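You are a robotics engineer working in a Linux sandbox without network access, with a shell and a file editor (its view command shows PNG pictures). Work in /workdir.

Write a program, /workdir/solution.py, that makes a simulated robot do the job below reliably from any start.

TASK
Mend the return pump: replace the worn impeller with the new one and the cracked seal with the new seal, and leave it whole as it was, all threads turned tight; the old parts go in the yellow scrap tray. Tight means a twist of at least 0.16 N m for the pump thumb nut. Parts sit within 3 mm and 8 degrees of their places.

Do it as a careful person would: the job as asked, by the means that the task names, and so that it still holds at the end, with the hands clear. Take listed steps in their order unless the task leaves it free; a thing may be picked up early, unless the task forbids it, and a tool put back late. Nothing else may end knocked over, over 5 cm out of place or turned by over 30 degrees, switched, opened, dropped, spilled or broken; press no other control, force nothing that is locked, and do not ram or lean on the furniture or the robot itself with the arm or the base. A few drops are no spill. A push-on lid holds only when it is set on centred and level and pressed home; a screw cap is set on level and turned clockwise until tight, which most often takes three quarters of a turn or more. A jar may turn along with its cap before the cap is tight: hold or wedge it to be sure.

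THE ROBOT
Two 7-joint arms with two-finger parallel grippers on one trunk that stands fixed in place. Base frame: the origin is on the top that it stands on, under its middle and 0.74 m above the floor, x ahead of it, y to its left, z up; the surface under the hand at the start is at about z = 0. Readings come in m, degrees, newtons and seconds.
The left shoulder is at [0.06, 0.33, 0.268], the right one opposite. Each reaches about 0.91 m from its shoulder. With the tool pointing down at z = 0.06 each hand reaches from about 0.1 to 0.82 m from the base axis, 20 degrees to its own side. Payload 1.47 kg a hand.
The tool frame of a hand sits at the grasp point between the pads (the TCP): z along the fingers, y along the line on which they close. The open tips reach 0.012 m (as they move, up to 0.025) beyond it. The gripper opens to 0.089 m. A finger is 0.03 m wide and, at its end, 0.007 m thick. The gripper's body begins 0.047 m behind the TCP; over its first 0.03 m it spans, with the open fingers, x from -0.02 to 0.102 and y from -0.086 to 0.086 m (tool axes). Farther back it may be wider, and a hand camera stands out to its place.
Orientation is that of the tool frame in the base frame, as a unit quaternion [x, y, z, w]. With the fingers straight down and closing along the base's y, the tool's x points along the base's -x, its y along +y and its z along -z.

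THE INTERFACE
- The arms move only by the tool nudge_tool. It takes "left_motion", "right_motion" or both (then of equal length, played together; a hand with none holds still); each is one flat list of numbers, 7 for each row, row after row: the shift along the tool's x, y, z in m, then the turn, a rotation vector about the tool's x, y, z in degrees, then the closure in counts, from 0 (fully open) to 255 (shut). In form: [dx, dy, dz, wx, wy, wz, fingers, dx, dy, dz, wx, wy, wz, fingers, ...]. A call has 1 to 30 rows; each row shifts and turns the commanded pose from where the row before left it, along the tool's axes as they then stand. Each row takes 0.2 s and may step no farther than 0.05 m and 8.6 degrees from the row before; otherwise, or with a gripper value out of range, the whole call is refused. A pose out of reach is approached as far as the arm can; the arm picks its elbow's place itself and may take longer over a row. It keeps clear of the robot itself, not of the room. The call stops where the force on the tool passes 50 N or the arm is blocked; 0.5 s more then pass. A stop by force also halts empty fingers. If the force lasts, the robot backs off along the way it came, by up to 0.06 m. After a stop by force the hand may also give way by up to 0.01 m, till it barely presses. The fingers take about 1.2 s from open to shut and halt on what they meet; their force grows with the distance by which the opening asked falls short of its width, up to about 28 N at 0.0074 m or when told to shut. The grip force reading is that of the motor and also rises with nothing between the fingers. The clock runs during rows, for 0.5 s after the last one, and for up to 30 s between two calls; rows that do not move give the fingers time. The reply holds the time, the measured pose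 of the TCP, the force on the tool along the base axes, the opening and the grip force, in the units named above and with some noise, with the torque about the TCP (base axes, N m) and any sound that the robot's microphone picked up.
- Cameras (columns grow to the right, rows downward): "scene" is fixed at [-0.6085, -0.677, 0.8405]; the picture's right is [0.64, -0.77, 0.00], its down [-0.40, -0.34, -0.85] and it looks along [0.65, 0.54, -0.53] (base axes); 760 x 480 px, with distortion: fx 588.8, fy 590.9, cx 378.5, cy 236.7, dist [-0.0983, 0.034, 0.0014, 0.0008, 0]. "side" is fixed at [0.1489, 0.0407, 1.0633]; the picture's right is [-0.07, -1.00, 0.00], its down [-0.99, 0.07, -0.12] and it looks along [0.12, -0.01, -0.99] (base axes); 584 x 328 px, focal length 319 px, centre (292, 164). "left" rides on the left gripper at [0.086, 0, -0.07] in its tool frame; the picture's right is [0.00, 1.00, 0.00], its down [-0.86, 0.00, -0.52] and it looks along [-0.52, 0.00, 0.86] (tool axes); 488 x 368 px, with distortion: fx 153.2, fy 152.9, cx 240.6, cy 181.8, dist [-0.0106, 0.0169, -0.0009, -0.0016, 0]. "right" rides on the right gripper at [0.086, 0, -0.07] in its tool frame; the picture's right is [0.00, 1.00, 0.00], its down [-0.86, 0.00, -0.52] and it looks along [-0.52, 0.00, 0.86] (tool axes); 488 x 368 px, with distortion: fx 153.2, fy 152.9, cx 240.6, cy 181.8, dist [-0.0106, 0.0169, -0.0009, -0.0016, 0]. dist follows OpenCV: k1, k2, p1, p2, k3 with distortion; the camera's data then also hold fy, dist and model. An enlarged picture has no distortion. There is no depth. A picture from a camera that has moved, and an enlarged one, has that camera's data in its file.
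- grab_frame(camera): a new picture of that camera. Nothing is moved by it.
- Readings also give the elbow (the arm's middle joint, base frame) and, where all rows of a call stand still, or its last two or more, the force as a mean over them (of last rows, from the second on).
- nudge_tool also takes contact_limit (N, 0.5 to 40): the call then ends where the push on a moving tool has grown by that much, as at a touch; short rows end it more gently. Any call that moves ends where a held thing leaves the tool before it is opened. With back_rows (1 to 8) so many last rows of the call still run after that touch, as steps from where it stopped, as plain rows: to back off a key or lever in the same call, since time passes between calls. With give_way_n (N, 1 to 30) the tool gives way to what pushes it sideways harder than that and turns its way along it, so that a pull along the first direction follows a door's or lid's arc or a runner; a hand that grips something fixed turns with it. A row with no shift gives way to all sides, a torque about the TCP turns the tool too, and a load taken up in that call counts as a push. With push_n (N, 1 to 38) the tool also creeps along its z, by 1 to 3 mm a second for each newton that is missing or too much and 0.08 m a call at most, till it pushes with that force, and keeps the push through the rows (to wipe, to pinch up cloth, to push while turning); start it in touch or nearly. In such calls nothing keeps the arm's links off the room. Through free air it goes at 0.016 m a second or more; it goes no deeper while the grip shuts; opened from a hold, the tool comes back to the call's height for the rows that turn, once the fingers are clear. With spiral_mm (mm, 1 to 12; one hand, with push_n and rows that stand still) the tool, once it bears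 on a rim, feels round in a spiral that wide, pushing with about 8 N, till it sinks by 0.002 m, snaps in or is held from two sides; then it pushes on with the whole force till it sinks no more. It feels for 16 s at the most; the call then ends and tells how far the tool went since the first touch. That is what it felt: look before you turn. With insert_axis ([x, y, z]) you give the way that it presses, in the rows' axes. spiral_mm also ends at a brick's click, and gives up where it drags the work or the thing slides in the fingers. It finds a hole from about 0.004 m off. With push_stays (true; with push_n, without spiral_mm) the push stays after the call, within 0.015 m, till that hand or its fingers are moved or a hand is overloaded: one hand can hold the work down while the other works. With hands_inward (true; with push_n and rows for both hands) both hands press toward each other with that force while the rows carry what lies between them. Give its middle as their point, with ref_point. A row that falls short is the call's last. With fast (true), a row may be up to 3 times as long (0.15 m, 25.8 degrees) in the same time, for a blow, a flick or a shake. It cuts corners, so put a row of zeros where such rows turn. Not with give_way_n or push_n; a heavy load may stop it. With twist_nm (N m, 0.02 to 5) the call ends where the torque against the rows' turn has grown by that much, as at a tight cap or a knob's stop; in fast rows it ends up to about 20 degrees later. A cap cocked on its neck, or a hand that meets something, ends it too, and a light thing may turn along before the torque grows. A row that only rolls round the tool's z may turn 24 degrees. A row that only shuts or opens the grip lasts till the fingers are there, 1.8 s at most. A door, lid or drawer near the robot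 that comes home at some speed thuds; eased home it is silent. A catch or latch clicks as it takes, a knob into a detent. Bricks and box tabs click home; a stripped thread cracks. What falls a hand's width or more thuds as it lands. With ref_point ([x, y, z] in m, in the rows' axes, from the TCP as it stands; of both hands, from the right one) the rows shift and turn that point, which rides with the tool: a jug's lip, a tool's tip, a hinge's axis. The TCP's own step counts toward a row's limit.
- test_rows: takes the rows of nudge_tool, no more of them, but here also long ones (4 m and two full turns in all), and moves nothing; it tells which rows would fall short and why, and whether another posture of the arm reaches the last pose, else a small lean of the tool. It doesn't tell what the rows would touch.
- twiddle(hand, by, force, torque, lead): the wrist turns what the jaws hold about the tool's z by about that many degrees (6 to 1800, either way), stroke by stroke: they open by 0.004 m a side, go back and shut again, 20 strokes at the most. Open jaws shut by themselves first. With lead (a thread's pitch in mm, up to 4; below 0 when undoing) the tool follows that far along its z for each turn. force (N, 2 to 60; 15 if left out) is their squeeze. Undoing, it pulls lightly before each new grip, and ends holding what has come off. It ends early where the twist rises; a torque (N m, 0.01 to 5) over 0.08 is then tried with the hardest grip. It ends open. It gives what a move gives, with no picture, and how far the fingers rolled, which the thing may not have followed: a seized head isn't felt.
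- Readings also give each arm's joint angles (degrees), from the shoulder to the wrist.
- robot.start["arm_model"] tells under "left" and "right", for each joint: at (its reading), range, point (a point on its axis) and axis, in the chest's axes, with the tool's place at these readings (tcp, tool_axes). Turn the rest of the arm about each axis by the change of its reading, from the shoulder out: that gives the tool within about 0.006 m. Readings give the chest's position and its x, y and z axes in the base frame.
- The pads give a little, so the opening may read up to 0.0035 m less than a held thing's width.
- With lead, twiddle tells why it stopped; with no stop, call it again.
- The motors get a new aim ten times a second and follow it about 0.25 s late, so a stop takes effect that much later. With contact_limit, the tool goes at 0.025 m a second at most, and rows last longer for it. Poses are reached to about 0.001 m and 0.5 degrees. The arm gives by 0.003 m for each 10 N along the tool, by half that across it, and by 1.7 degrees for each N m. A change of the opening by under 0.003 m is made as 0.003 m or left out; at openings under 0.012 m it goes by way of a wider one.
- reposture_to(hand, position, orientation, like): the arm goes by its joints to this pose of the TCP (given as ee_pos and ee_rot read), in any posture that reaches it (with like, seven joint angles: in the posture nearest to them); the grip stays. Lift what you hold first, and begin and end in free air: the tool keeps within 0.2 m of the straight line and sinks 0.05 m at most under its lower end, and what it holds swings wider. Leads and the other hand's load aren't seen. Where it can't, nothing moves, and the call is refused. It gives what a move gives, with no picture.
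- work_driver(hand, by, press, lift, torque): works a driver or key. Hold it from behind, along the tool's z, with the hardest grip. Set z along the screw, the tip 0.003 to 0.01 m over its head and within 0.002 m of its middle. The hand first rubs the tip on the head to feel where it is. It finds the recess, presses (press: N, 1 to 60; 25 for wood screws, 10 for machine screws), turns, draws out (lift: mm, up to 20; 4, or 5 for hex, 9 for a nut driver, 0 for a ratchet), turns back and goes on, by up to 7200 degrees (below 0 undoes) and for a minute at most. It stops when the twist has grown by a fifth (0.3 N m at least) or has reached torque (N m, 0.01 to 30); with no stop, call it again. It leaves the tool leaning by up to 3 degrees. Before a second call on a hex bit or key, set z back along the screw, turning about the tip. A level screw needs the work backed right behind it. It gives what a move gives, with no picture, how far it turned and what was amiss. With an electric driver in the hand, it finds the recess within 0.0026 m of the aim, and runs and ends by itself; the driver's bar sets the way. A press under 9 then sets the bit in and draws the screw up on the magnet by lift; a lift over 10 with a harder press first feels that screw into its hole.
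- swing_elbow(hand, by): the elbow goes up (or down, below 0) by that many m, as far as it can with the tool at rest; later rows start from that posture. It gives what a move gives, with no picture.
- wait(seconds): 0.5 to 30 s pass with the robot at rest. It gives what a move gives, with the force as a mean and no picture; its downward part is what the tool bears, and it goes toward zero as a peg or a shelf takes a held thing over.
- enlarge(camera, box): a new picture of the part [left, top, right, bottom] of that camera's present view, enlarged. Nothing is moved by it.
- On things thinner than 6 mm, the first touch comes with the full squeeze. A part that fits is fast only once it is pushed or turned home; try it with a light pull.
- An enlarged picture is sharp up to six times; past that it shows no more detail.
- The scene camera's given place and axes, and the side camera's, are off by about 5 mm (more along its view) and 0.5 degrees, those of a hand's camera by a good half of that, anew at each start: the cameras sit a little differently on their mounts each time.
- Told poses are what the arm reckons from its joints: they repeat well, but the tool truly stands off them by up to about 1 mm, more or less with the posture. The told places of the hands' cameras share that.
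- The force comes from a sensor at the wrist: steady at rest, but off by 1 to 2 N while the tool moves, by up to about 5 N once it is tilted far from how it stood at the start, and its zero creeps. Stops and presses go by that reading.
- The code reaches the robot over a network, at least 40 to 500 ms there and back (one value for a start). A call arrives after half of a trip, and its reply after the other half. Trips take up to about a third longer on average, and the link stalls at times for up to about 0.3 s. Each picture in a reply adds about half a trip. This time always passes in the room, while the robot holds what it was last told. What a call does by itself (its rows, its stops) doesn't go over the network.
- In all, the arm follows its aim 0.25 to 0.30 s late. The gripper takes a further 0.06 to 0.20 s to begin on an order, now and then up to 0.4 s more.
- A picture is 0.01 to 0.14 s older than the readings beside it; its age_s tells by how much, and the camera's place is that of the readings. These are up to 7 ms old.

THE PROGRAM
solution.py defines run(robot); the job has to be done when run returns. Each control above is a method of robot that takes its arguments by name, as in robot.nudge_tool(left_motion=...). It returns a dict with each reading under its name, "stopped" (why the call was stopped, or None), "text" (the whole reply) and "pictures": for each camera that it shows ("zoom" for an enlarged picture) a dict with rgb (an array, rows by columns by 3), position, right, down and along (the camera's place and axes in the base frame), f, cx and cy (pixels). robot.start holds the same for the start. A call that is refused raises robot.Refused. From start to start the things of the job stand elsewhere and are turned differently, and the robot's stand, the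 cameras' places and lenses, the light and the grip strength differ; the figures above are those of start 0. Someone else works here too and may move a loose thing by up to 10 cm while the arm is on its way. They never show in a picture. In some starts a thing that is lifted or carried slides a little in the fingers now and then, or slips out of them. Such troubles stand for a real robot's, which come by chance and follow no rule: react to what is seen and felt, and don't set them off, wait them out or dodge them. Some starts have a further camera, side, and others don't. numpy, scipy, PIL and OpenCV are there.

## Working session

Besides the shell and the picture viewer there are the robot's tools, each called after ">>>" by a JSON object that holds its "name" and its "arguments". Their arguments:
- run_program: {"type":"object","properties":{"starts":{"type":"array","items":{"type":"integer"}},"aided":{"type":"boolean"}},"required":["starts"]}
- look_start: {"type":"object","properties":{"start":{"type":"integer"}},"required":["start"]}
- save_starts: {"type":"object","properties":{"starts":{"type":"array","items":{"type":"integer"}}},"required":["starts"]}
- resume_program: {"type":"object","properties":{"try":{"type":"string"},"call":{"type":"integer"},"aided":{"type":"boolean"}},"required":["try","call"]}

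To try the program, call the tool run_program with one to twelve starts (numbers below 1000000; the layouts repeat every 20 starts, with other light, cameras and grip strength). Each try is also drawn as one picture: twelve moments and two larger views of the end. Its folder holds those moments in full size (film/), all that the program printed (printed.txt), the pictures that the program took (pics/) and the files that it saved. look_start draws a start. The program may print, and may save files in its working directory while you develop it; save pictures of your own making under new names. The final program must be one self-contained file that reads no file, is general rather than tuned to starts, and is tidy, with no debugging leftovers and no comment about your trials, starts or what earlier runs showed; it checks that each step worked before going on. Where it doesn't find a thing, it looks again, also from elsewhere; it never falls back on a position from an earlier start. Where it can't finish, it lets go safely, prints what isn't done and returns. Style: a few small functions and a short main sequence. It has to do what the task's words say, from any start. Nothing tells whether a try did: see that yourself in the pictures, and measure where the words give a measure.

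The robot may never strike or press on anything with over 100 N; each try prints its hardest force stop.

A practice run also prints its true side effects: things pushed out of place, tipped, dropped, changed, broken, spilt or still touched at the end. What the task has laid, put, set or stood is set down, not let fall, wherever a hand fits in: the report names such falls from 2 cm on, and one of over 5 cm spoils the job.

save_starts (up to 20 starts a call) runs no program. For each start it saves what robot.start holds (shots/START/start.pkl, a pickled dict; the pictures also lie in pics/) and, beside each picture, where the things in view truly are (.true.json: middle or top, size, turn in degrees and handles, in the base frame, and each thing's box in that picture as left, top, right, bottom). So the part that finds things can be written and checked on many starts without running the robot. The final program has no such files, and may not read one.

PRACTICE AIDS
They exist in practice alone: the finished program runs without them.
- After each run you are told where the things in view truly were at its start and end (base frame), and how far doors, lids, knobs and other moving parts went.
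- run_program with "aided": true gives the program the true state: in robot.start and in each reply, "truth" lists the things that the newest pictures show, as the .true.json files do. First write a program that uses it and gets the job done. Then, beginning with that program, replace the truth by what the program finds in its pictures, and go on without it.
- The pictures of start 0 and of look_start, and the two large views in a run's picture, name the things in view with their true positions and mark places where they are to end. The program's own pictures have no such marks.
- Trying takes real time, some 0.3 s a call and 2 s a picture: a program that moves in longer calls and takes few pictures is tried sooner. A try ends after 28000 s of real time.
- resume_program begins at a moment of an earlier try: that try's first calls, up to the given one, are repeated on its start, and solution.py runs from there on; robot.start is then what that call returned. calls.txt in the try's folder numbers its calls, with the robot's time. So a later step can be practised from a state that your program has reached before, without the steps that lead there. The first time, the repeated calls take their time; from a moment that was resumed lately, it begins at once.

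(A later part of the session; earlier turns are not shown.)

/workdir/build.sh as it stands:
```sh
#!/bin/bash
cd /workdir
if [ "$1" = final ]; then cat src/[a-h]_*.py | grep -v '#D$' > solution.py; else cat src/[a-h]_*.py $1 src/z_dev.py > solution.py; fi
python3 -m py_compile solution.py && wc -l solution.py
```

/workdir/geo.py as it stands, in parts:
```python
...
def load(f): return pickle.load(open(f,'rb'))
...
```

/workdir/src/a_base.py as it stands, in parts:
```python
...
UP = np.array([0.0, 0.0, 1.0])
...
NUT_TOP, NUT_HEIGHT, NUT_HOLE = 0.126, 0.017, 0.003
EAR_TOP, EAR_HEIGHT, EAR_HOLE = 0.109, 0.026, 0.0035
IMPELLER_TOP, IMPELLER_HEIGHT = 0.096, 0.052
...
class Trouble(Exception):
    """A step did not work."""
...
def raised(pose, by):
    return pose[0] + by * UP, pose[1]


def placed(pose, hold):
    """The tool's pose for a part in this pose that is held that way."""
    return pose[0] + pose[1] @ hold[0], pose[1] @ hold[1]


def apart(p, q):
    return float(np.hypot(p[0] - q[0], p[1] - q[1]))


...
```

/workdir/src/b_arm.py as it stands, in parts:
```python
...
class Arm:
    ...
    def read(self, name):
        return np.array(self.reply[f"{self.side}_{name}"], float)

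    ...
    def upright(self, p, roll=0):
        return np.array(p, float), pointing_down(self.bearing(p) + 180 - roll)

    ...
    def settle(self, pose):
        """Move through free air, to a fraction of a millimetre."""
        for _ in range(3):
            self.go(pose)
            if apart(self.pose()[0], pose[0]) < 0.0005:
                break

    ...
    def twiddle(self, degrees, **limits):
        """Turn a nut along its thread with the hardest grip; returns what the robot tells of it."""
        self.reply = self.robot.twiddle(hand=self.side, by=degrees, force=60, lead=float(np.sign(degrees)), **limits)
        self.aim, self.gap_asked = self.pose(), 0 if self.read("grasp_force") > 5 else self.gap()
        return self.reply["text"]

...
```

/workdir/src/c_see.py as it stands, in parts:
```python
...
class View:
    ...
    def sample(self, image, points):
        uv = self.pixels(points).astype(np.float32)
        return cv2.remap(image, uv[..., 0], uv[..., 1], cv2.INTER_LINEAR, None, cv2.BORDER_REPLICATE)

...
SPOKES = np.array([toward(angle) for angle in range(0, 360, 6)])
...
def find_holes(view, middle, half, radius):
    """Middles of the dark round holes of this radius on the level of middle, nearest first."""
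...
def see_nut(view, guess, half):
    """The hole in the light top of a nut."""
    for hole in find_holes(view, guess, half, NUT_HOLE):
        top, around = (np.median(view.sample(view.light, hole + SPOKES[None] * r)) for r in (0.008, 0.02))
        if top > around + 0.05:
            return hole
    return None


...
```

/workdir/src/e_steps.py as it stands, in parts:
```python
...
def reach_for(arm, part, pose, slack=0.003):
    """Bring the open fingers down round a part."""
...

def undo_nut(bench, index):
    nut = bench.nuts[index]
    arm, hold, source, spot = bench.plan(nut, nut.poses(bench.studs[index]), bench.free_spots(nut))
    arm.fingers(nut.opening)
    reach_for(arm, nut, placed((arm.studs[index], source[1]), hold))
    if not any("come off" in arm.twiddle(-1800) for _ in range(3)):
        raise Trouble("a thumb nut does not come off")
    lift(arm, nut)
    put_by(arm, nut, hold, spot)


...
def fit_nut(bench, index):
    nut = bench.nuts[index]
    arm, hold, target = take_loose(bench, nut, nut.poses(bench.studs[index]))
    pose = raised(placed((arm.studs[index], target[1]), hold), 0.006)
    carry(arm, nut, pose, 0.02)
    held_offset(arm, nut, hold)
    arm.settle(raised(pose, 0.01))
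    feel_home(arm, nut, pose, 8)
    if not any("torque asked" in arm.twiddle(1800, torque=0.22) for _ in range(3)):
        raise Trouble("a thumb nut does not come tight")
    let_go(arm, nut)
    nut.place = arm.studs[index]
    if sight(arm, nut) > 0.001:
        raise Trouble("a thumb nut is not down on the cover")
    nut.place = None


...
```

```bash
cd /workdir; cut -c1-330 runs/028_start12/log.txt | grep -v "^   T" | head -90
```

```text
# STEP undo the first nut after call 48
49 nud r t 58.0 [0.219, -0.0762, 0.3003] F [0.5, 0.2, -0.2] gap 0.0888 0.1 q [35, -38, 17, 136, 11, 80, 99]  
50 rep r t 60.7 [0.496, -0.1275, 0.8493] F [-1.2, -0.2, -0.8] gap 0.0888 0.1 q [26, -2, -1, 46, 0, 66, 0]  
51 rep l t 62.9 [0.2098, -0.0806, 0.3403] F [-0.4, 0.0, -0.4] gap 0.0888 0.2 q [70, -8, 0, 107, 0, 81, 0]  
52 nud l t 64.5 [0.2102, -0.0806, 0.3403] F [-0.3, 0.0, -0.5] gap 0.036 0.2 q [70, -8, 0, 107, 0, 81, 0]  
53 nud l t 67.8 [0.2103, -0.1293, 0.1999] F [0.0, 0.3, -0.3] gap 0.036 0.1 q [70, 4, 1, 117, 0, 59, -100]  
54 nud l t 68.6 [0.2098, -0.1282, 0.1706] F [-0.7, -0.3, -0.5] gap 0.036 0.1 q [70, 6, 2, 120, 0, 54, -100]  
55 nud l t 69.4 [0.2099, -0.1285, 0.1589] F [-0.4, 0.1, -0.2] gap 0.036 0.1 q [70, 7, 2, 120, 0, 53, -100]  
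56 nud l t 71.2 [0.2099, -0.128, 0.1408] F [0.2, 0.0, -0.4] gap 0.036 0.0 q [70, 8, 2, 122, 0, 50, -100] {'contact_limit': 4} 
57 twi l t 90.8 [0.2099, -0.128, 0.1417] F [0.0, 0.2, -0.4] gap 0.0372 0.0 q [78, 8, -6, 122, 1, 50, 99] {'by': -200, 'force': 60, 'lead': -1.0} ['fingers rolled: -200.0', 'strokes: 3']
58 nud l t 93.4 [0.2101, -0.128, 0.1414] F [-0.5, 0.3, -0.6] gap 0.0372 0.1 q [59, 8, 13, 122, -3, 49, -98]  
59 nud l t 94.2 [0.2099, -0.128, 0.1413] F [-0.3, 0.1, -0.6] gap 0.0372 0.1 q [59, 8, 13, 122, -2, 50, -98]  
60 twi l t 106.0 [0.2096, -0.1283, 0.1418] F [0.0, 0.2, -0.3] gap 0.038 0.1 q [69, 8, 3, 122, -1, 50, 100] {'by': -200, 'force': 60, 'lead': -1.0} ['fingers rolled: -200.0', 'strokes: 2']
61 nud l t 108.6 [0.2097, -0.1286, 0.1414] F [-0.6, 0.6, -0.6] gap 0.038 0.0 q [51, 9, 21, 122, -4, 50, -97]  
62 nud l t 109.4 [0.2099, -0.1285, 0.1414] F [-0.3, -0.1, -0.5] gap 0.038 0.1 q [51, 9, 21, 122, -4, 50, -97]  
63 twi l t 121.1 [0.2096, -0.1283, 0.1418] F [-0.7, 0.6, -0.3] gap 0.0372 0.1 q [63, 8, 10, 122, -2, 50, 101] {'by': -200, 'force': 60, 'lead': -1.0} ['fingers rolled: -200.0', 'strokes: 2']
64 nud l t 123.7 [0.2096, -0.1282, 0.1416] F [-0.8, 0.0, -0.5] gap 0.0372 0.0 q [45, 9, 28, 122, -6, 50, -96]  
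65 nud l t 124.5 [0.2095, -0.1285, 0.1418] F [-0.7, 0.3, -0.4] gap 0.0372 0.0 q [45, 9, 28, 122, -6, 50, -96]  
66 twi l t 136.3 [0.21, -0.128, 0.141] F [-0.7, 0.4, -0.6] gap 0.038 0.1 q [58, 9, 14, 122, -3, 50, 102] {'by': -200, 'force': 60, 'lead': -1.0} ['fingers rolled: -200.0', 'strokes: 2']
67 nud l t 138.8 [0.2098, -0.1281, 0.1418] F [-0.2, -1.3, 0.3] gap 0.0376 0.0 q [40, 10, 32, 122, -7, 50, -95]  
68 nud l t 139.6 [0.2101, -0.1286, 0.1412] F [-0.3, -0.9, 0.1] gap 0.0376 0.1 q [41, 10, 32, 122, -7, 50, -95]  
69 twi l t 151.5 [0.2097, -0.1285, 0.1413] F [-0.5, -0.2, -0.2] gap 0.0376 0.0 q [55, 9, 17, 122, -3, 50, 103] {'by': -200, 'force': 60, 'lead': -1.0} ['fingers rolled: -200.0', 'strokes: 2']
70 nud l t 153.9 [0.2099, -0.1284, 0.1411] F [-0.5, 0.0, -0.6] gap 0.0372 0.0 q [37, 10, 36, 122, -8, 50, -94]  
71 nud l t 154.7 [0.2096, -0.1285, 0.1413] F [-0.5, 0.2, -0.5] gap 0.0376 0.1 q [37, 10, 36, 122, -8, 50, -94]  
72 twi l t 166.4 [0.2101, -0.1278, 0.1419] F [-0.3, 0.1, -0.5] gap 0.0376 0.0 q [53, 9, 20, 122, -4, 50, 103] {'by': -200, 'force': 60, 'lead': -1.0} ['fingers rolled: -200.0', 'strokes: 2']
73 nud l t 168.8 [0.2104, -0.128, 0.1421] F [-0.4, -0.5, -0.6] gap 0.0376 0.1 q [35, 10, 38, 122, -8, 50, -94]  
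74 nud l t 169.7 [0.2094, -0.1284, 0.1413] F [-0.3, -0.6, 0.0] gap 0.0376 0.0 q [35, 10, 38, 122, -8, 50, -94]  
75 twi l t 181.5 [0.2102, -0.1279, 0.1414] F [-0.7, 0.0, -0.2] gap 0.0376 0.1 q [51, 9, 21, 122, -4, 50, 103] {'by': -200, 'force': 60, 'lead': -1.0} ['fingers rolled: -200.0', 'strokes: 2']
76 nud l t 183.9 [0.2109, -0.1281, 0.1411] F [-0.6, -0.5, -0.8] gap 0.0376 0.2 q [33, 11, 40, 122, -9, 50, -94]  
77 nud l t 184.8 [0.2093, -0.1284, 0.1416] F [-0.3, -0.4, -0.5] gap 0.0376 0.2 q [33, 11, 40, 122, -9, 50, -93]  
78 twi l t 196.4 [0.2102, -0.1278, 0.1417] F [-0.2, 0.0, -0.2] gap 0.0372 0.0 q [50, 9, 22, 122, -4, 50, 103] {'by': -200, 'force': 60, 'lead': -1.0} ['fingers rolled: -200.0', 'strokes: 2']
79 nud l t 198.8 [0.2102, -0.128, 0.142] F [-0.2, -0.2, -0.5] gap 0.0372 0.1 q [32, 11, 41, 122, -9, 50, -93]  
80 nud l t 199.7 [0.21, -0.128, 0.1411] F [-0.6, -0.2, -0.4] gap 0.0372 0.0 q [32, 11, 41, 122, -9, 50, -93]  
81 twi l t 211.3 [0.2095, -0.1282, 0.1413] F [-0.5, 0.4, -0.4] gap 0.0376 0.0 q [50, 9, 23, 122, -4, 50, 103] {'by': -200, 'force': 60, 'lead': -1.0} ['fingers rolled: -200.0', 'strokes: 2']
82 nud l t 213.7 [0.2098, -0.1282, 0.1415] F [-0.4, 0.0, -0.2] gap 0.0376 0.2 q [31, 11, 42, 122, -10, 50, -93]  
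83 nud l t 214.5 [0.2099, -0.1284, 0.1407] F [-0.7, -0.1, -0.4] gap 0.0376 0.1 q [31, 11, 42, 122, -10, 50, -93]  
84 twi l t 226.4 [0.2098, -0.128, 0.1411] F [-0.4, 0.4, -0.4] gap 0.0356 0.1 q [49, 9, 24, 122, -5, 50, 104] {'by': -200, 'force': 60, 'lead': -1.0} ['fingers rolled: -200.0', 'strokes: 2']
85 nud l t 228.8 [0.2094, -0.1286, 0.1413] F [-0.4, -0.2, -0.5] gap 0.0356 0.1 q [30, 11, 43, 122, -10, 50, -93]  
86 nud l t 229.6 [0.2107, -0.1281, 0.1411] F [-0.6, 0.3, -0.4] gap 0.0356 0.0 q [30, 11, 43, 122, -10, 50, -93]  
87 twi l t 239.1 [0.2097, -0.1283, 0.1471] F [-0.4, 0.4, -0.5] gap 0.0248 27.8 q [48, 8, 24, 122, -4, 50, 103] {'by': -200, 'force': 60, 'lead': -1.0} ['fingers rolled: -200.0', 'strokes: 2', 'stopped: it has come off its thread and is still held']
88 nud l t 239.9 [0.2094, -0.1283, 0.1671] F [-0.1, 0.3, -0.8] gap 0.0248 28.2 q [48, 7, 25, 120, -3, 54, 103]  
89 pic left
90 nud l t 240.9 [0.2097, -0.1289, 0.1611] F [-0.1, 0.6, -0.3] gap 0.0248 28.5 q [48, 7, 25, 120, -4, 53, 103]  
91 nud l t 243.3 [0.2095, -0.1285, 0.1423] F [-0.7, 0.3, -0.3] gap 0.0248 28.0 q [48, 9, 24, 122, -5, 50, 104] {'contact_limit': 3} ["stopped in row 7 (left hand): the force on the tool changed by as much as was asked; the commanded pose now lies on the row's line, as far along as th"]
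92 twi l t 251.9 [0.2102, -0.1284, 0.1415] F [-0.2, -0.1, -0.2] gap 0.0376 0.0 q [30, 12, 44, 122, -10, 51, -92] {'by': 200, 'force': 60, 'lead': 1.0, 'torque': 0.22} ['fingers rolled: 200.0', 'strokes: 2']
93 nud l t 254.3 [0.2109, -0.1278, 0.1416] F [0.0, 0.2, -0.3] gap 0.0376 0.0 q [48, 9, 25, 122, -5, 50, 104]  
94 nud l t 255.2 [0.2095, -0.1281, 0.143] F [-0.1, 0.4, -0.3] gap 0.0376 0.0 q [48, 9, 25, 122, -5, 50, 104]  
95 twi l t 264.4 [0.2099, -0.1284, 0.1424] F [0.0, 0.5, -0.6] gap 0.036 0.0 q [29, 11, 44, 122, -10, 51, -93] {'by': 200, 'force': 60, 'lead': 1.0, 'torque': 0.22} ['fingers rolled: 200.0', 'strokes: 2']
96 nud l t 266.9 [0.2105, -0.1278, 0.1416] F [-0.3, 0.5, -0.4] gap 0.036 0.1 q [48, 9, 25, 122, -5, 50, 104]  
97 nud l t 267.7 [0.2105, -0.1281, 0.143] F [-0.2, 0.4, -0.3] gap 0.036 0.1 q [48, 9, 25, 122, -5, 50, 104]  
98 twi l t 276.6 [0.2093, -0.1284, 0.1422] F [-0.4, -0.6, -0.1] gap 0.0376 0.1 q [29, 12, 44, 121, -10, 51, -92] {'by': 200, 'force': 60, 'lead': 1.0, 'torque': 0.22} ['fingers rolled: 200.0', 'strokes: 2']
99 nud l t 279.0 [0.2095, -0.1283, 0.1424] F [-0.5, 0.3, -0.1] gap 0.0376 0.0 q [48, 9, 25, 122, -5, 50, 104]  
100 nud l t 279.8 [0.2093, -0.1283, 0.1423] F [-0.5, 0.4, -0.3] gap 0.0376 0.0 q [48, 9, 25, 122, -5, 50, 103]  
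101 twi l t 289.0 [0.2102, -0.1282, 0.1428] F [0.1, -0.4, -0.5] gap 0.0376 0.0 q [29, 11, 44, 122, -10, 50, -93] {'by': 200, 'force': 60, 'lead': 1.0, 'torque': 0.22} ['fingers rolled: 200.0', 'strokes: 2']
102 nud l t 291.4 [0.21, -0.1282, 0.1424] F [-0.1, 0.1, -0.3] gap 0.0376 0.1 q [48, 9, 25, 122, -5, 50, 104]  
103 nud l t 292.3 [0.21, -0.1284, 0.1423] F [-0.1, 0.0, -0.1] gap 0.0376 0.0 q [48, 9, 25, 122, -5, 50, 104]  
104 twi l t 301.4 [0.2099, -0.1282, 0.1417] F [-0.4, 0.2, -0.1] gap 0.0376 0.0 q [29, 12, 44, 122, -10, 50, -92] {'by': 200, 'force': 60, 'lead': 1.0, 'torque': 0.22} ['fingers rolled: 200.0', 'strokes: 2']
105 nud l t 304.1 [0.2099, -0.1279, 0.1417] F [0.0, 0.5, -0.3] gap 0.0376 0.1 q [48, 9, 25, 122, -5, 50, 104]  
106 nud l t 304.9 [0.2102, -0.1293, 0.1429] F [-0.4, 0.4, -0.2] gap 0.0376 0.1 q [48, 9, 25, 121, -5, 50, 104]  
107 twi l t 314.1 [0.2096, -0.1284, 0.1421] F [-0.4, -0.6, -0.8] gap 0.0376 0.1 q [29, 11, 44, 122, -10, 50, -92] {'by': 200, 'force': 60, 'lead': 1.0, 'torque': 0.22} ['fingers rolled: 200.0', 'strokes: 2']
108 nud l t 316.8 [0.2098, -0.1282, 0.1428] F [-0.3, 0.2, -0.5] gap 0.038 0.0 q [48, 9, 25, 122, -5, 50, 104]  
109 nud l t 317.6 [0.2101, -0.1279, 0.1424] F [-0.4, 0.4, -0.5] gap 0.038 0.0 q [48, 9, 25, 122, -5, 50, 103]  
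110 twi l t 326.8 [0.2095, -0.1281, 0.1418] F [-0.6, 0.3, -0.4] gap 0.036 0.1 q [29, 12, 45, 122, -11, 51, -92] {'by': 200, 'force': 60, 'lead': 1.0, 'torque': 0.22} ['fingers rolled: 200.0', 'strokes: 2']
111 nud l t 329.2 [0.2093, -0.1283, 0.1423] F [-0.6, 0.4, -0.7] gap 0.036 0.1 q [48, 9, 25, 122, -5, 50, 104]  
112 nud l t 330.1 [0.2105, -0.1293, 0.1421] F [-0.2, 0.6, -0.4] gap 0.036 0.1 q [48, 9, 25, 122, -5, 50, 104]  
113 twi l t 339.3 [0.2097, -0.1285, 0.1423] F [-0.6, -0.9, -0.7] gap 0.0376 0.0 q [29, 12, 45, 122, -10, 50, -93] {'by': 200, 'force': 60, 'lead': 1.0, 'torque': 0.22} ['fingers rolled: 200.0', 'strokes: 2']
114 nud l t 341.7 [0.2097, -0.128, 0.1422] F [-0.4, 0.4, -0.3] gap 0.038 0.1 q [48, 9, 25, 122, -5, 50, 104]  
115 nud l t 342.5 [0.2098, -0.128, 0.142] F [-0.5, 0.7, -0.4] gap 0.038 0.0 q [48, 9, 25, 122, -5, 50, 104]  
116 twi l t 351.7 [0.2098, -0.1283, 0.1416] F [-0.6, 0.1, -0.5] gap 0.036 0.0 q [28, 12, 45, 122, -11, 50, -92] {'by': 200, 'force': 60, 'lead': 1.0, 'torque': 0.22} ['fingers rolled: 200.0', 'strokes: 2']
117 nud l t 354.1 [0.2098, -0.128, 0.142] F [-0.3, 0.2, -0.5] gap 0.036 0.1 q [47, 9, 25, 122, -5, 50, 104]  
118 nud l t 355.0 [0.21, -0.1294, 0.1422] F [-0.8, 0.2, -0.4] gap 0.036 0.1 q [48, 10, 25, 121, -5, 51, 104]  
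119 twi l t 364.1 [0.2098, -0.1284, 0.1416] F [-0.1, -0.3, -0.3] gap 0.0376 0.1 q [28, 12, 46, 122, -11, 51, -92] {'by': 200, 'force': 60, 'lead': 1.0, 'torque': 0.22} ['fingers rolled: 200.0', 'strokes: 2']
120 nud l t 366.6 [0.2094, -0.1286, 0.1418] F [-0.6, -0.1, -0.4] gap 0.038 0.0 q [47, 9, 25, 122, -5, 50, 104]  
121 nud l t 367.4 [0.2096, -0.1289, 0.143] F [-0.7, 0.4, -0.4] gap 0.038 0.1 q [47, 9, 25, 122, -5, 50, 104]  
122 twi l t 387.6 [0.2099, -0.1282, 0.1427] F [-0.5, 0.4, -0.1] gap 0.0372 0.1 q [34, 10, 39, 122, -9, 50, -46] {'by': 200, 'force': 60, 'lead': 1.0, 'torque': 0.22} ['fingers rolled: 186.0', 'strokes: 3', 'stopped: the twist at the wrist rose to the torque asked for']
# EXC Traceback (most recent call last):
  File "solution.py", line 1148, in run
    try: _run(_Spy(robot))
         ~~~~^^^^^^^^^^^^^
  File "solution.py", line 1051, in run
    step(bench)
    ~~~~^^^^^^^
  File "solution.py", line 1082, in trial
    raise Trouble('end')
<run_path>.Trouble: end

# wall 459
```

```bash
cd /workdir; cat src/off.py; cat mont.py; for s in 6 10 15; do echo == $s; ./lg 027_start$s 8 230; done; ls runs/027_start6/pics | tail -8
```

```text
import json,glob,sys,os
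sys.path.insert(0,'/workdir')
from mont import mont
def note(*a): pass
for n in os.environ.get('PARTS','a_base b_arm c_see').split(): exec(open('/workdir/src/%s.py'%n).read())
def pic(f,mount=None):
    d=json.load(open(f[:-4]+'.json')); d['rgb']=cv2.imread(f)[...,::-1]
    v=View(d,np.zeros(6) if mount is None else mount); v.name=f; return v
def pics(run,mount=None): return [pic(f,mount) for f in sorted(glob.glob(run+'/pics/*zoom.png'))]
def truth(s):
    T={}
    for f in glob.glob(f'/workdir/shots/{s%20}/pics/*.true.json'):
        for t in json.load(open(f))['things']:
            T.setdefault(t['name'],set()).add(tuple(t.get('centre',t.get('top'))))
    return {k:np.array(sorted(v)) for k,v in T.items()}
import cv2,numpy as np,sys
def mont(ims,cols,labels=None):
    h=max(i.shape[0] for i in ims); w=max(i.shape[1] for i in ims)
    rows=(len(ims)+cols-1)//cols
    out=np.zeros((rows*h,cols*w,3),np.uint8)
    for k,i in enumerate(ims):
        i=i.copy()
        if i.ndim==2: i=cv2.cvtColor(i,cv2.COLOR_GRAY2BGR)
        if labels: cv2.putText(i,str(labels[k]),(4,18),0,0.6,(0,255,255),2)
        out[k//cols*h:k//cols*h+i.shape[0],k%cols*w:k%cols*w+i.shape[1]]=i
    return out
if __name__=='__main__':
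    out=sys.argv[1]; cols=int(sys.argv[2]); sc=float(sys.argv[3]); fs=sys.argv[4:]
    ims=[cv2.resize(cv2.imread(f),None,fx=sc,fy=sc,interpolation=cv2.INTER_AREA if sc<1 else cv2.INTER_CUBIC) for f in fs]
    cv2.imwrite(out,mont(ims,cols,[f.split('/')[-1][:-4] if 'shots' not in f else f.split('/')[1] for f in fs]))
== 6
319 twi l t 1139.4 [0.2103, -0.0333, 0.1352] F [-0.7, 0.1, 0.6] gap 0.0364 0.1 q [35, -7, 32, 139, 5, 48, 21] {'by': 1800, 'force': 60, 'lead': 1.0, 'torque': 0.22} ['fingers rolled: 232.0', 'strokes: 4', 'stopped: the twist at th
320 nud l t 1140.7 [0.2103, -0.0333, 0.1351] F [-0.5, 0.0, 0.4] gap 0.0404 0.1 q [35, -7, 32, 139, 5, 48, 21]  
321 nud l t 1141.9 [0.2107, -0.034, 0.1554] F [-0.6, 0.1, 0.2] gap 0.0404 0.1 q [35, -9, 32, 138, 6, 52, 20]  
322 nud l t 1143.2 [0.2105, -0.0339, 0.2004] F [-0.4, 0.1, 0.6] gap 0.0404 0.0 q [35, -14, 30, 134, 8, 60, 18]  
323 pic left
324 pic left
# sight thumb nut [ 0.2105 -0.1293  0.126 ] None
# EXC Traceback (most recent call last):
== 10
   T pump thumb nut [0.21, 0.018, 0.118] 50.0 0
297 twi r t 1041.0 [0.2104, 0.0174, 0.1391] F [0.5, 0.1, -0.5] gap 0.0368 0.0 q [20, -14, 46, 143, 15, 48, 87] {'by': 1800, 'force': 60, 'lead': 1.0, 'torque': 0.22} ['fingers rolled: 133.0', 'strokes: 3', 'stopped: the twist at t
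298 nud r t 1042.7 [0.2104, 0.0174, 0.139] F [0.4, 0.1, -0.3] gap 0.0396 0.0 q [20, -14, 46, 143, 15, 48, 87]  
299 nud r t 1044.2 [0.2108, 0.0176, 0.1594] F [0.4, -0.2, -0.6] gap 0.04 0.0 q [21, -17, 44, 142, 16, 52, 86]  
300 nud r t 1045.7 [0.21, 0.017, 0.2002] F [0.1, -0.2, -0.6] gap 0.0396 0.0 q [22, -22, 41, 138, 17, 60, 84]  
301 pic right
302 pic right
# EXC Traceback (most recent call last):
== 15
87 nud r t 513.0 [0.2098, 0.1215, 0.1643] F [0.6, 0.3, -0.4] gap 0.0237 28.0 q [-5, 35, 87, 120, -40, 64, -168]  
   T pump thumb nut [0.21, 0.121, 0.141] 90.0 0
88 nud r t 514.3 [0.2096, 0.121, 0.1992] F [0.1, 0.2, -0.4] gap 0.0237 28.0 q [-7, 38, 93, 116, -41, 71, -168]  
   T pump thumb nut [0.21, 0.121, 0.176] 90.0 0
89 nud r t 518.1 [0.2195, 0.0455, 0.1991] F [0.6, 0.5, -0.4] gap 0.0 19.2 q [-48, 21, 120, 132, -21, 61, -54]  ['heard: thud', ' 17 : the held thing left the tool']
   T pump thumb nut [0.346, 0.112, 0.009] -150.0 0
   T pump thumb nut [0.277, -0.069, 0.015] -98.0 137
# EXC Traceback (most recent call last):
329_zoom.json
329_zoom.png
341_zoom.json
341_zoom.png
354_zoom.json
354_zoom.png
355_zoom.json
355_zoom.png
```

```bash
cd /workdir; ls shots | tr '\n' ' '; cat > /tmp/lay.py <<'E'
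exec(open('src/off.py').read())
import json,glob
for s in range(20):
    T={}
    for f in glob.glob(f'shots/{s}/pics/*.true.json')+glob.glob(f'shots/{s}/*.true.json'):
        j=json.load(open(f)); 
        for t in (j if isinstance(j,list) else j.get('things',j)):
            T.setdefault(t['name'],t)
    c=lambda n:np.array(T[n].get('centre',T[n].get('top'))) if n in T else np.full(3,np.nan)
    L=T.get('pump leaflet')
    print(s,'cover',c('pump cover')[:2],'imp',c('new impeller'),T.get('new impeller',{}).get('tilt'),'seal',c('new seal')[:2],'tray',c('svc scrap')[:2],'leaf',c('pump leaflet')[:2],L and L['yaw'],L and L['size'], round(apart(c('pump leaflet'),c('pump cover')),2))
E
python3 /tmp/lay.py
```

```text
0 1 10 11 12 13 14 15 16 17 18 19 2 3 4 5 6 7 8 9 0 cover [ 0.197 -0.03 ] imp [ 0.27  -0.054  0.026] 0 seal [ 0.273 -0.354] tray [0.188 0.192] leaf [0.561 0.042] -99.0 [0.42, 0.193, 0.265] 0.37
1 cover [0.197 0.07 ] imp [0.35  0.09  0.026] 0 seal [ 0.309 -0.259] tray [0.276 0.318] leaf [ 0.573 -0.006] -95.0 [0.42, 0.193, 0.265] 0.38
2 cover [ 0.097 -0.03 ] imp [ 0.12  -0.129  0.026] 0 seal [ 0.204 -0.356] tray [0.214 0.275] leaf [ 0.452 -0.098] -96.0 [0.42, 0.193, 0.265] 0.36
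3 cover [0.197 0.07 ] imp [ 0.195 -0.223  0.026] 0 seal [ 0.331 -0.176] tray [0.393 0.332] leaf [ 0.584 -0.003] -102.0 [0.42, 0.193, 0.265] 0.39
4 cover [0.147 0.07 ] imp [0.236 0.048 0.026] 0 seal [ 0.189 -0.268] tray [0.221 0.317] leaf [0.476 0.083] -87.0 [0.42, 0.193, 0.265] 0.33
5 cover [0.147 0.12 ] imp [ 0.199 -0.278  0.026] 0 seal [ 0.211 -0.133] tray [0.276 0.325] leaf [ 0.499 -0.001] -100.0 [0.42, 0.193, 0.265] 0.37
6 cover [ 0.197 -0.08 ] imp [ 0.363 -0.215  0.026] 0 seal [ 0.217 -0.411] tray [0.279 0.197] leaf [ 0.584 -0.142] -87.0 [0.42, 0.193, 0.265] 0.39
7 cover [0.197 0.07 ] imp [0.319 0.054 0.026] 0 seal [ 0.284 -0.277] tray [0.375 0.244] leaf [ 0.589 -0.014] -82.0 [0.42, 0.193, 0.265] 0.4
8 cover [ 0.147 -0.08 ] imp [ 0.275 -0.44   0.026] 0 seal [ 0.265 -0.296] tray [0.217 0.097] leaf [ 0.452 -0.002] -85.0 [0.42, 0.193, 0.265] 0.31
9 cover [0.147 0.07 ] imp [ 0.164 -0.138  0.026] 0 seal [ 0.27 -0.22] tray [0.259 0.341] leaf [ 0.467 -0.06 ] -82.0 [0.42, 0.193, 0.265] 0.35
10 cover [ 0.197 -0.03 ] imp [ 0.082 -0.178  0.026] 0 seal [ 0.342 -0.32 ] tray [0.229 0.282] leaf [ 0.569 -0.036] -71.0 [0.42, 0.193, 0.265] 0.37
11 cover [0.147 0.02 ] imp [ 0.221 -0.027  0.026] 0 seal [ 0.217 -0.229] tray [0.205 0.251] leaf [0.485 0.101] -76.0 [0.42, 0.193, 0.265] 0.35
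12 cover [ 0.197 -0.08 ] imp [ 0.159 -0.256  0.026] 0 seal [ 0.343 -0.27 ] tray [0.205 0.204] leaf [ 0.575 -0.084] -79.0 [0.42, 0.193, 0.265] 0.38
13 cover [0.57  0.103] imp [ 0.456 -0.12   0.015] 77 seal [ 0.359 -0.089] tray [0.808 0.067] leaf [ 0.651 -0.27 ] -178.0 [0.42, 0.193, 0.265] 0.38
14 cover [0.147 0.07 ] imp [ 0.126 -0.094  0.026] 0 seal [ 0.237 -0.267] tray [0.192 0.308] leaf [0.448 0.063] -92.0 [0.42, 0.193, 0.265] 0.3
15 cover [0.197 0.17 ] imp [ 0.115 -0.194  0.026] 0 seal [ 0.331 -0.084] tray [0.345 0.375] leaf [0.543 0.238] -93.0 [0.42, 0.193, 0.265] 0.35
16 cover [0.197 0.07 ] imp [ 0.375 -0.252  0.026] 0 seal [ 0.313 -0.153] tray [0.28  0.259] leaf [0.537 0.199] -105.0 [0.42, 0.193, 0.265] 0.36
17 cover [0.147 0.07 ] imp [ 0.347 -0.237  0.026] 0 seal [ 0.144 -0.224] tray [0.217 0.325] leaf [0.487 0.09 ] -106.0 [0.42, 0.193, 0.265] 0.34
18 cover [0.147 0.07 ] imp [ 0.057 -0.09   0.026] 0 seal [ 0.262 -0.224] tray [0.215 0.316] leaf [0.469 0.185] -84.0 [0.42, 0.193, 0.265] 0.34
19 cover [ 0.197 -0.03 ] imp [ 0.094 -0.165  0.026] 0 seal [ 0.388 -0.307] tray [0.264 0.265] leaf [0.547 0.083] -102.0 [0.42, 0.193, 0.265] 0.37
```

```bash
cd /workdir; ls runs/027_start6/pics/*zoom.png | wc -l; python3 mont.py v/a.png 4 0.7 $(ls runs/027_start6/pics/*zoom.png | tail -8) $(ls runs/027_start10/pics/*zoom.png | tail -4)
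```

```text
45
```

View /workdir/v/a.png

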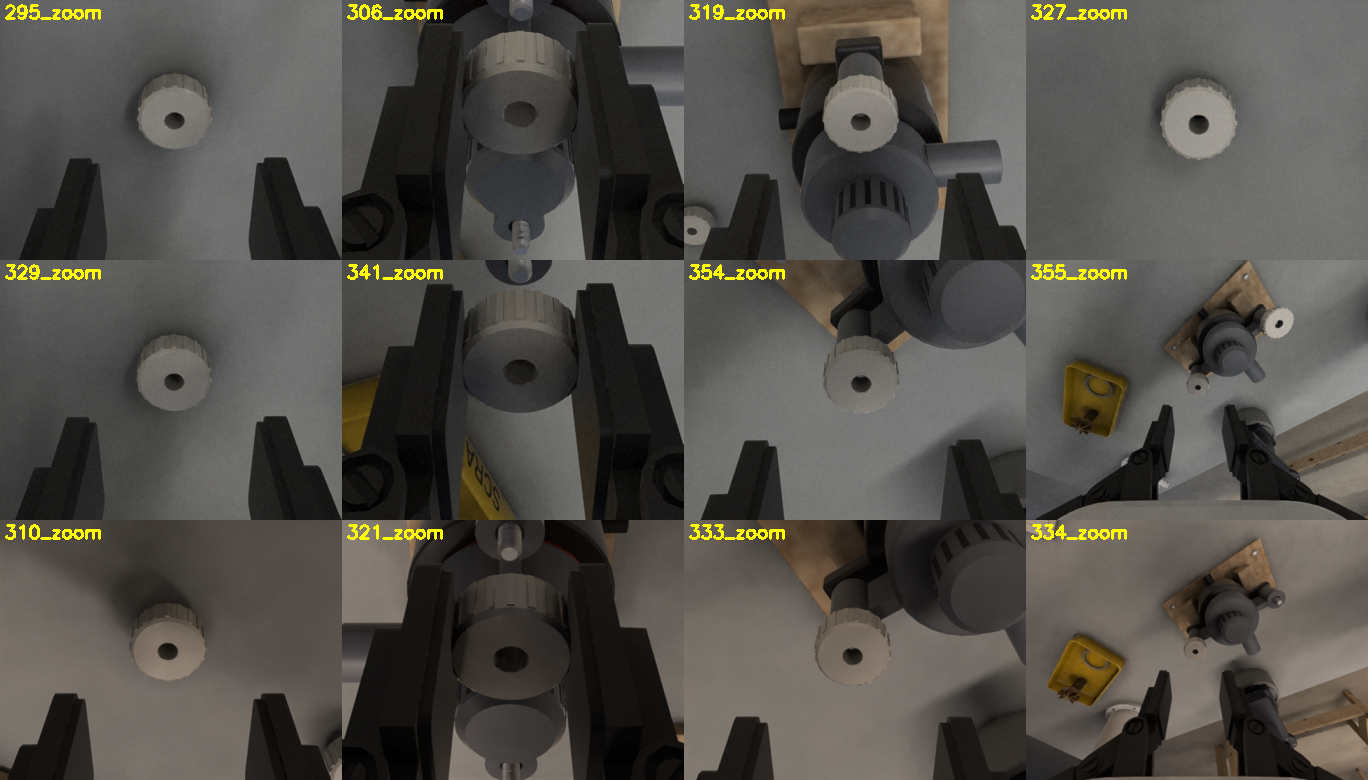

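```bash
cd /workdir; cat > /tmp/p.py <<'E'
import re
def sub(f,a,b):
    s=open(f).read(); assert s.count(a)==1,(f,a,s.count(a)); open(f,'w').write(s.replace(a,b))
E
cat > /tmp/e.py <<'E'
exec(open('/tmp/p.py').read())
sub('src/c_see.py','''    """The hole in the light top of a nut."""
    for hole in find_holes(view, guess, half, NUT_HOLE):
        top, around = (np.median(view.sample(view.light, hole + SPOKES[None] * r)) for r in (0.008, 0.02))
        if top > around + 0.05:
            return hole
    return None
''','''    """The hole in the top of a nut."""
    return next(iter(find_holes(view, guess, half, NUT_HOLE)), None)
''')
sub('src/e_steps.py','''def undo_nut(bench, index):''','''def spin(arm, pose, degrees, done, **limits):
    """Work a nut along its thread, stroke by stroke from this pose, until the robot tells that it is done."""
    for stroke in range(1, 20):
        if done in arm.twiddle(degrees, **limits):
            return
        arm.settle(raised(pose, -np.clip(stroke * degrees / 360 * PITCH, -THREAD, THREAD)))
    raise Trouble("a thumb nut does not run on its thread")


def undo_nut(bench, index):''')
sub('src/e_steps.py','''    reach_for(arm, nut, placed((arm.studs[index], source[1]), hold))
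    if not any("come off" in arm.twiddle(-1800) for _ in range(3)):
        raise Trouble("a thumb nut does not come off")
''','''    pose = arm.upright(arm.studs[index] + hold[0], STROKE / 2)
    reach_for(arm, nut, pose)
    spin(arm, pose, -STROKE, "come off")
''')
sub('src/e_steps.py','''    pose = raised(placed((arm.studs[index], target[1]), hold), 0.006)
''','''    pose = arm.upright(arm.studs[index] + hold[0] + THREAD * UP, -STROKE / 2)
''')
sub('src/e_steps.py','''    if not any("torque asked" in arm.twiddle(1800, torque=0.22) for _ in range(3)):
        raise Trouble("a thumb nut does not come tight")
''','''    spin(arm, pose, STROKE, "torque asked", torque=TIGHT)
''')
sub('src/a_base.py','''EAR_TOP, EAR_HEIGHT''','''PITCH, THREAD, STROKE, TIGHT = 0.001, 0.006, 170, 0.22
EAR_TOP, EAR_HEIGHT''')
E
python3 /tmp/e.py; ./build.sh; grep "^#" runs/027_start8/log.txt | cut -c1-260 | head -30
```

```text
1130 solution.py
# STEP find the pump and the spares after call 0
# found [array([ 0.258, -0.3  ,  0.02 ]), array([ 0.27, -0.44,  0.04]), array([0.218, 0.096, 0.015])] [[ 0.16460279 -0.03520378  0.126     ]
# calibrated left 5 [   2.4    3.5   -1.5   -2.     3.5    1.3  160.3  -31.5  160.3 -127.5] 1.3493627878979897
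# calibrated right 5 [   0.4   -3.     6.8   -8.7   -0.9   -0.6  159.1  -32.1  158.7 -128.1] 2.2702422291183453
# STEP undo the first nut after call 48
# plan thumb nut left 0.62 tests 2 [(array([ 0.165, -0.035,  0.14 ]), 16, 0, 1.14), (array([ 0.31 , -0.128,  0.031]), 29, 0, 0.05)]
# sight thumb nut [ 0.3103 -0.1271  0.017 ] None
# STEP undo the second nut after call 71
# plan thumb nut left 0.59 tests 2 [(array([ 0.16 , -0.128,  0.14 ]), 12, 0, 0.54), (array([ 0.298, -0.044,  0.031]), 17, 0, 0.05)]
# sight thumb nut [ 0.2974 -0.0422  0.017 ] None
# STEP take the cover off after call 94
# plan cover left 2.96 tests 2 [(array([ 0.16 , -0.08 ,  0.142]), -76, 0, 2.8), (array([0.418, 0.388, 0.059]), -6, 0, 0.0)]
# sight cover [0.4185 0.3884 0.0258] -74.6424034991087
# STEP scrap the worn impeller after call 116
# tray (array([0.21691939, 0.09803064, 0.03      ]), 77.31961631774902)
# plan worn impeller right 1.4 tests 2 [(array([ 0.161, -0.074,  0.111]), -5, 15, 1.04), (array([0.231, 0.141, 0.071]), 27, 15, 0.0)]
# STEP scrap the cracked seal after call 145
# tray (array([0.21696797, 0.09851974, 0.03      ]), 77.34744453430176)
# plan cracked seal left 1.77 tests 2 [(array([ 0.182, -0.074,  0.104]), 6, 7, 1.19), (array([0.211, 0.077, 0.034]), -50, 5, 0.06)]
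# STEP fit the new seal after call 180
# plan new seal left 1.32 tests 2 [(array([ 0.27 , -0.279,  0.044]), -39, 7, 0.0), (array([ 0.184, -0.08 ,  0.104]), 21, 7, 1.19)]
# sight new seal [ 0.2647 -0.2954  0.0198] None
# sight new seal [ 0.2647 -0.2956  0.0198] None
# held new seal [ 0.4  1.1 -0. ]
# seal touch 0.001486346208966944
# seal press -0.0008000000000000021
# sight new seal [ 0.1608 -0.0788  0.0794] None
# STEP fit the new impeller after call 211
# plan new impeller right 1.55 tests 2 [(array([ 0.276, -0.443,  0.067]), 2, 15, 0.0), (array([ 0.162, -0.073,  0.111]), -5, 15, 1.04)]
# star [ 0.27381445 -0.44031765  0.052     ] 0.27705615758895874
```

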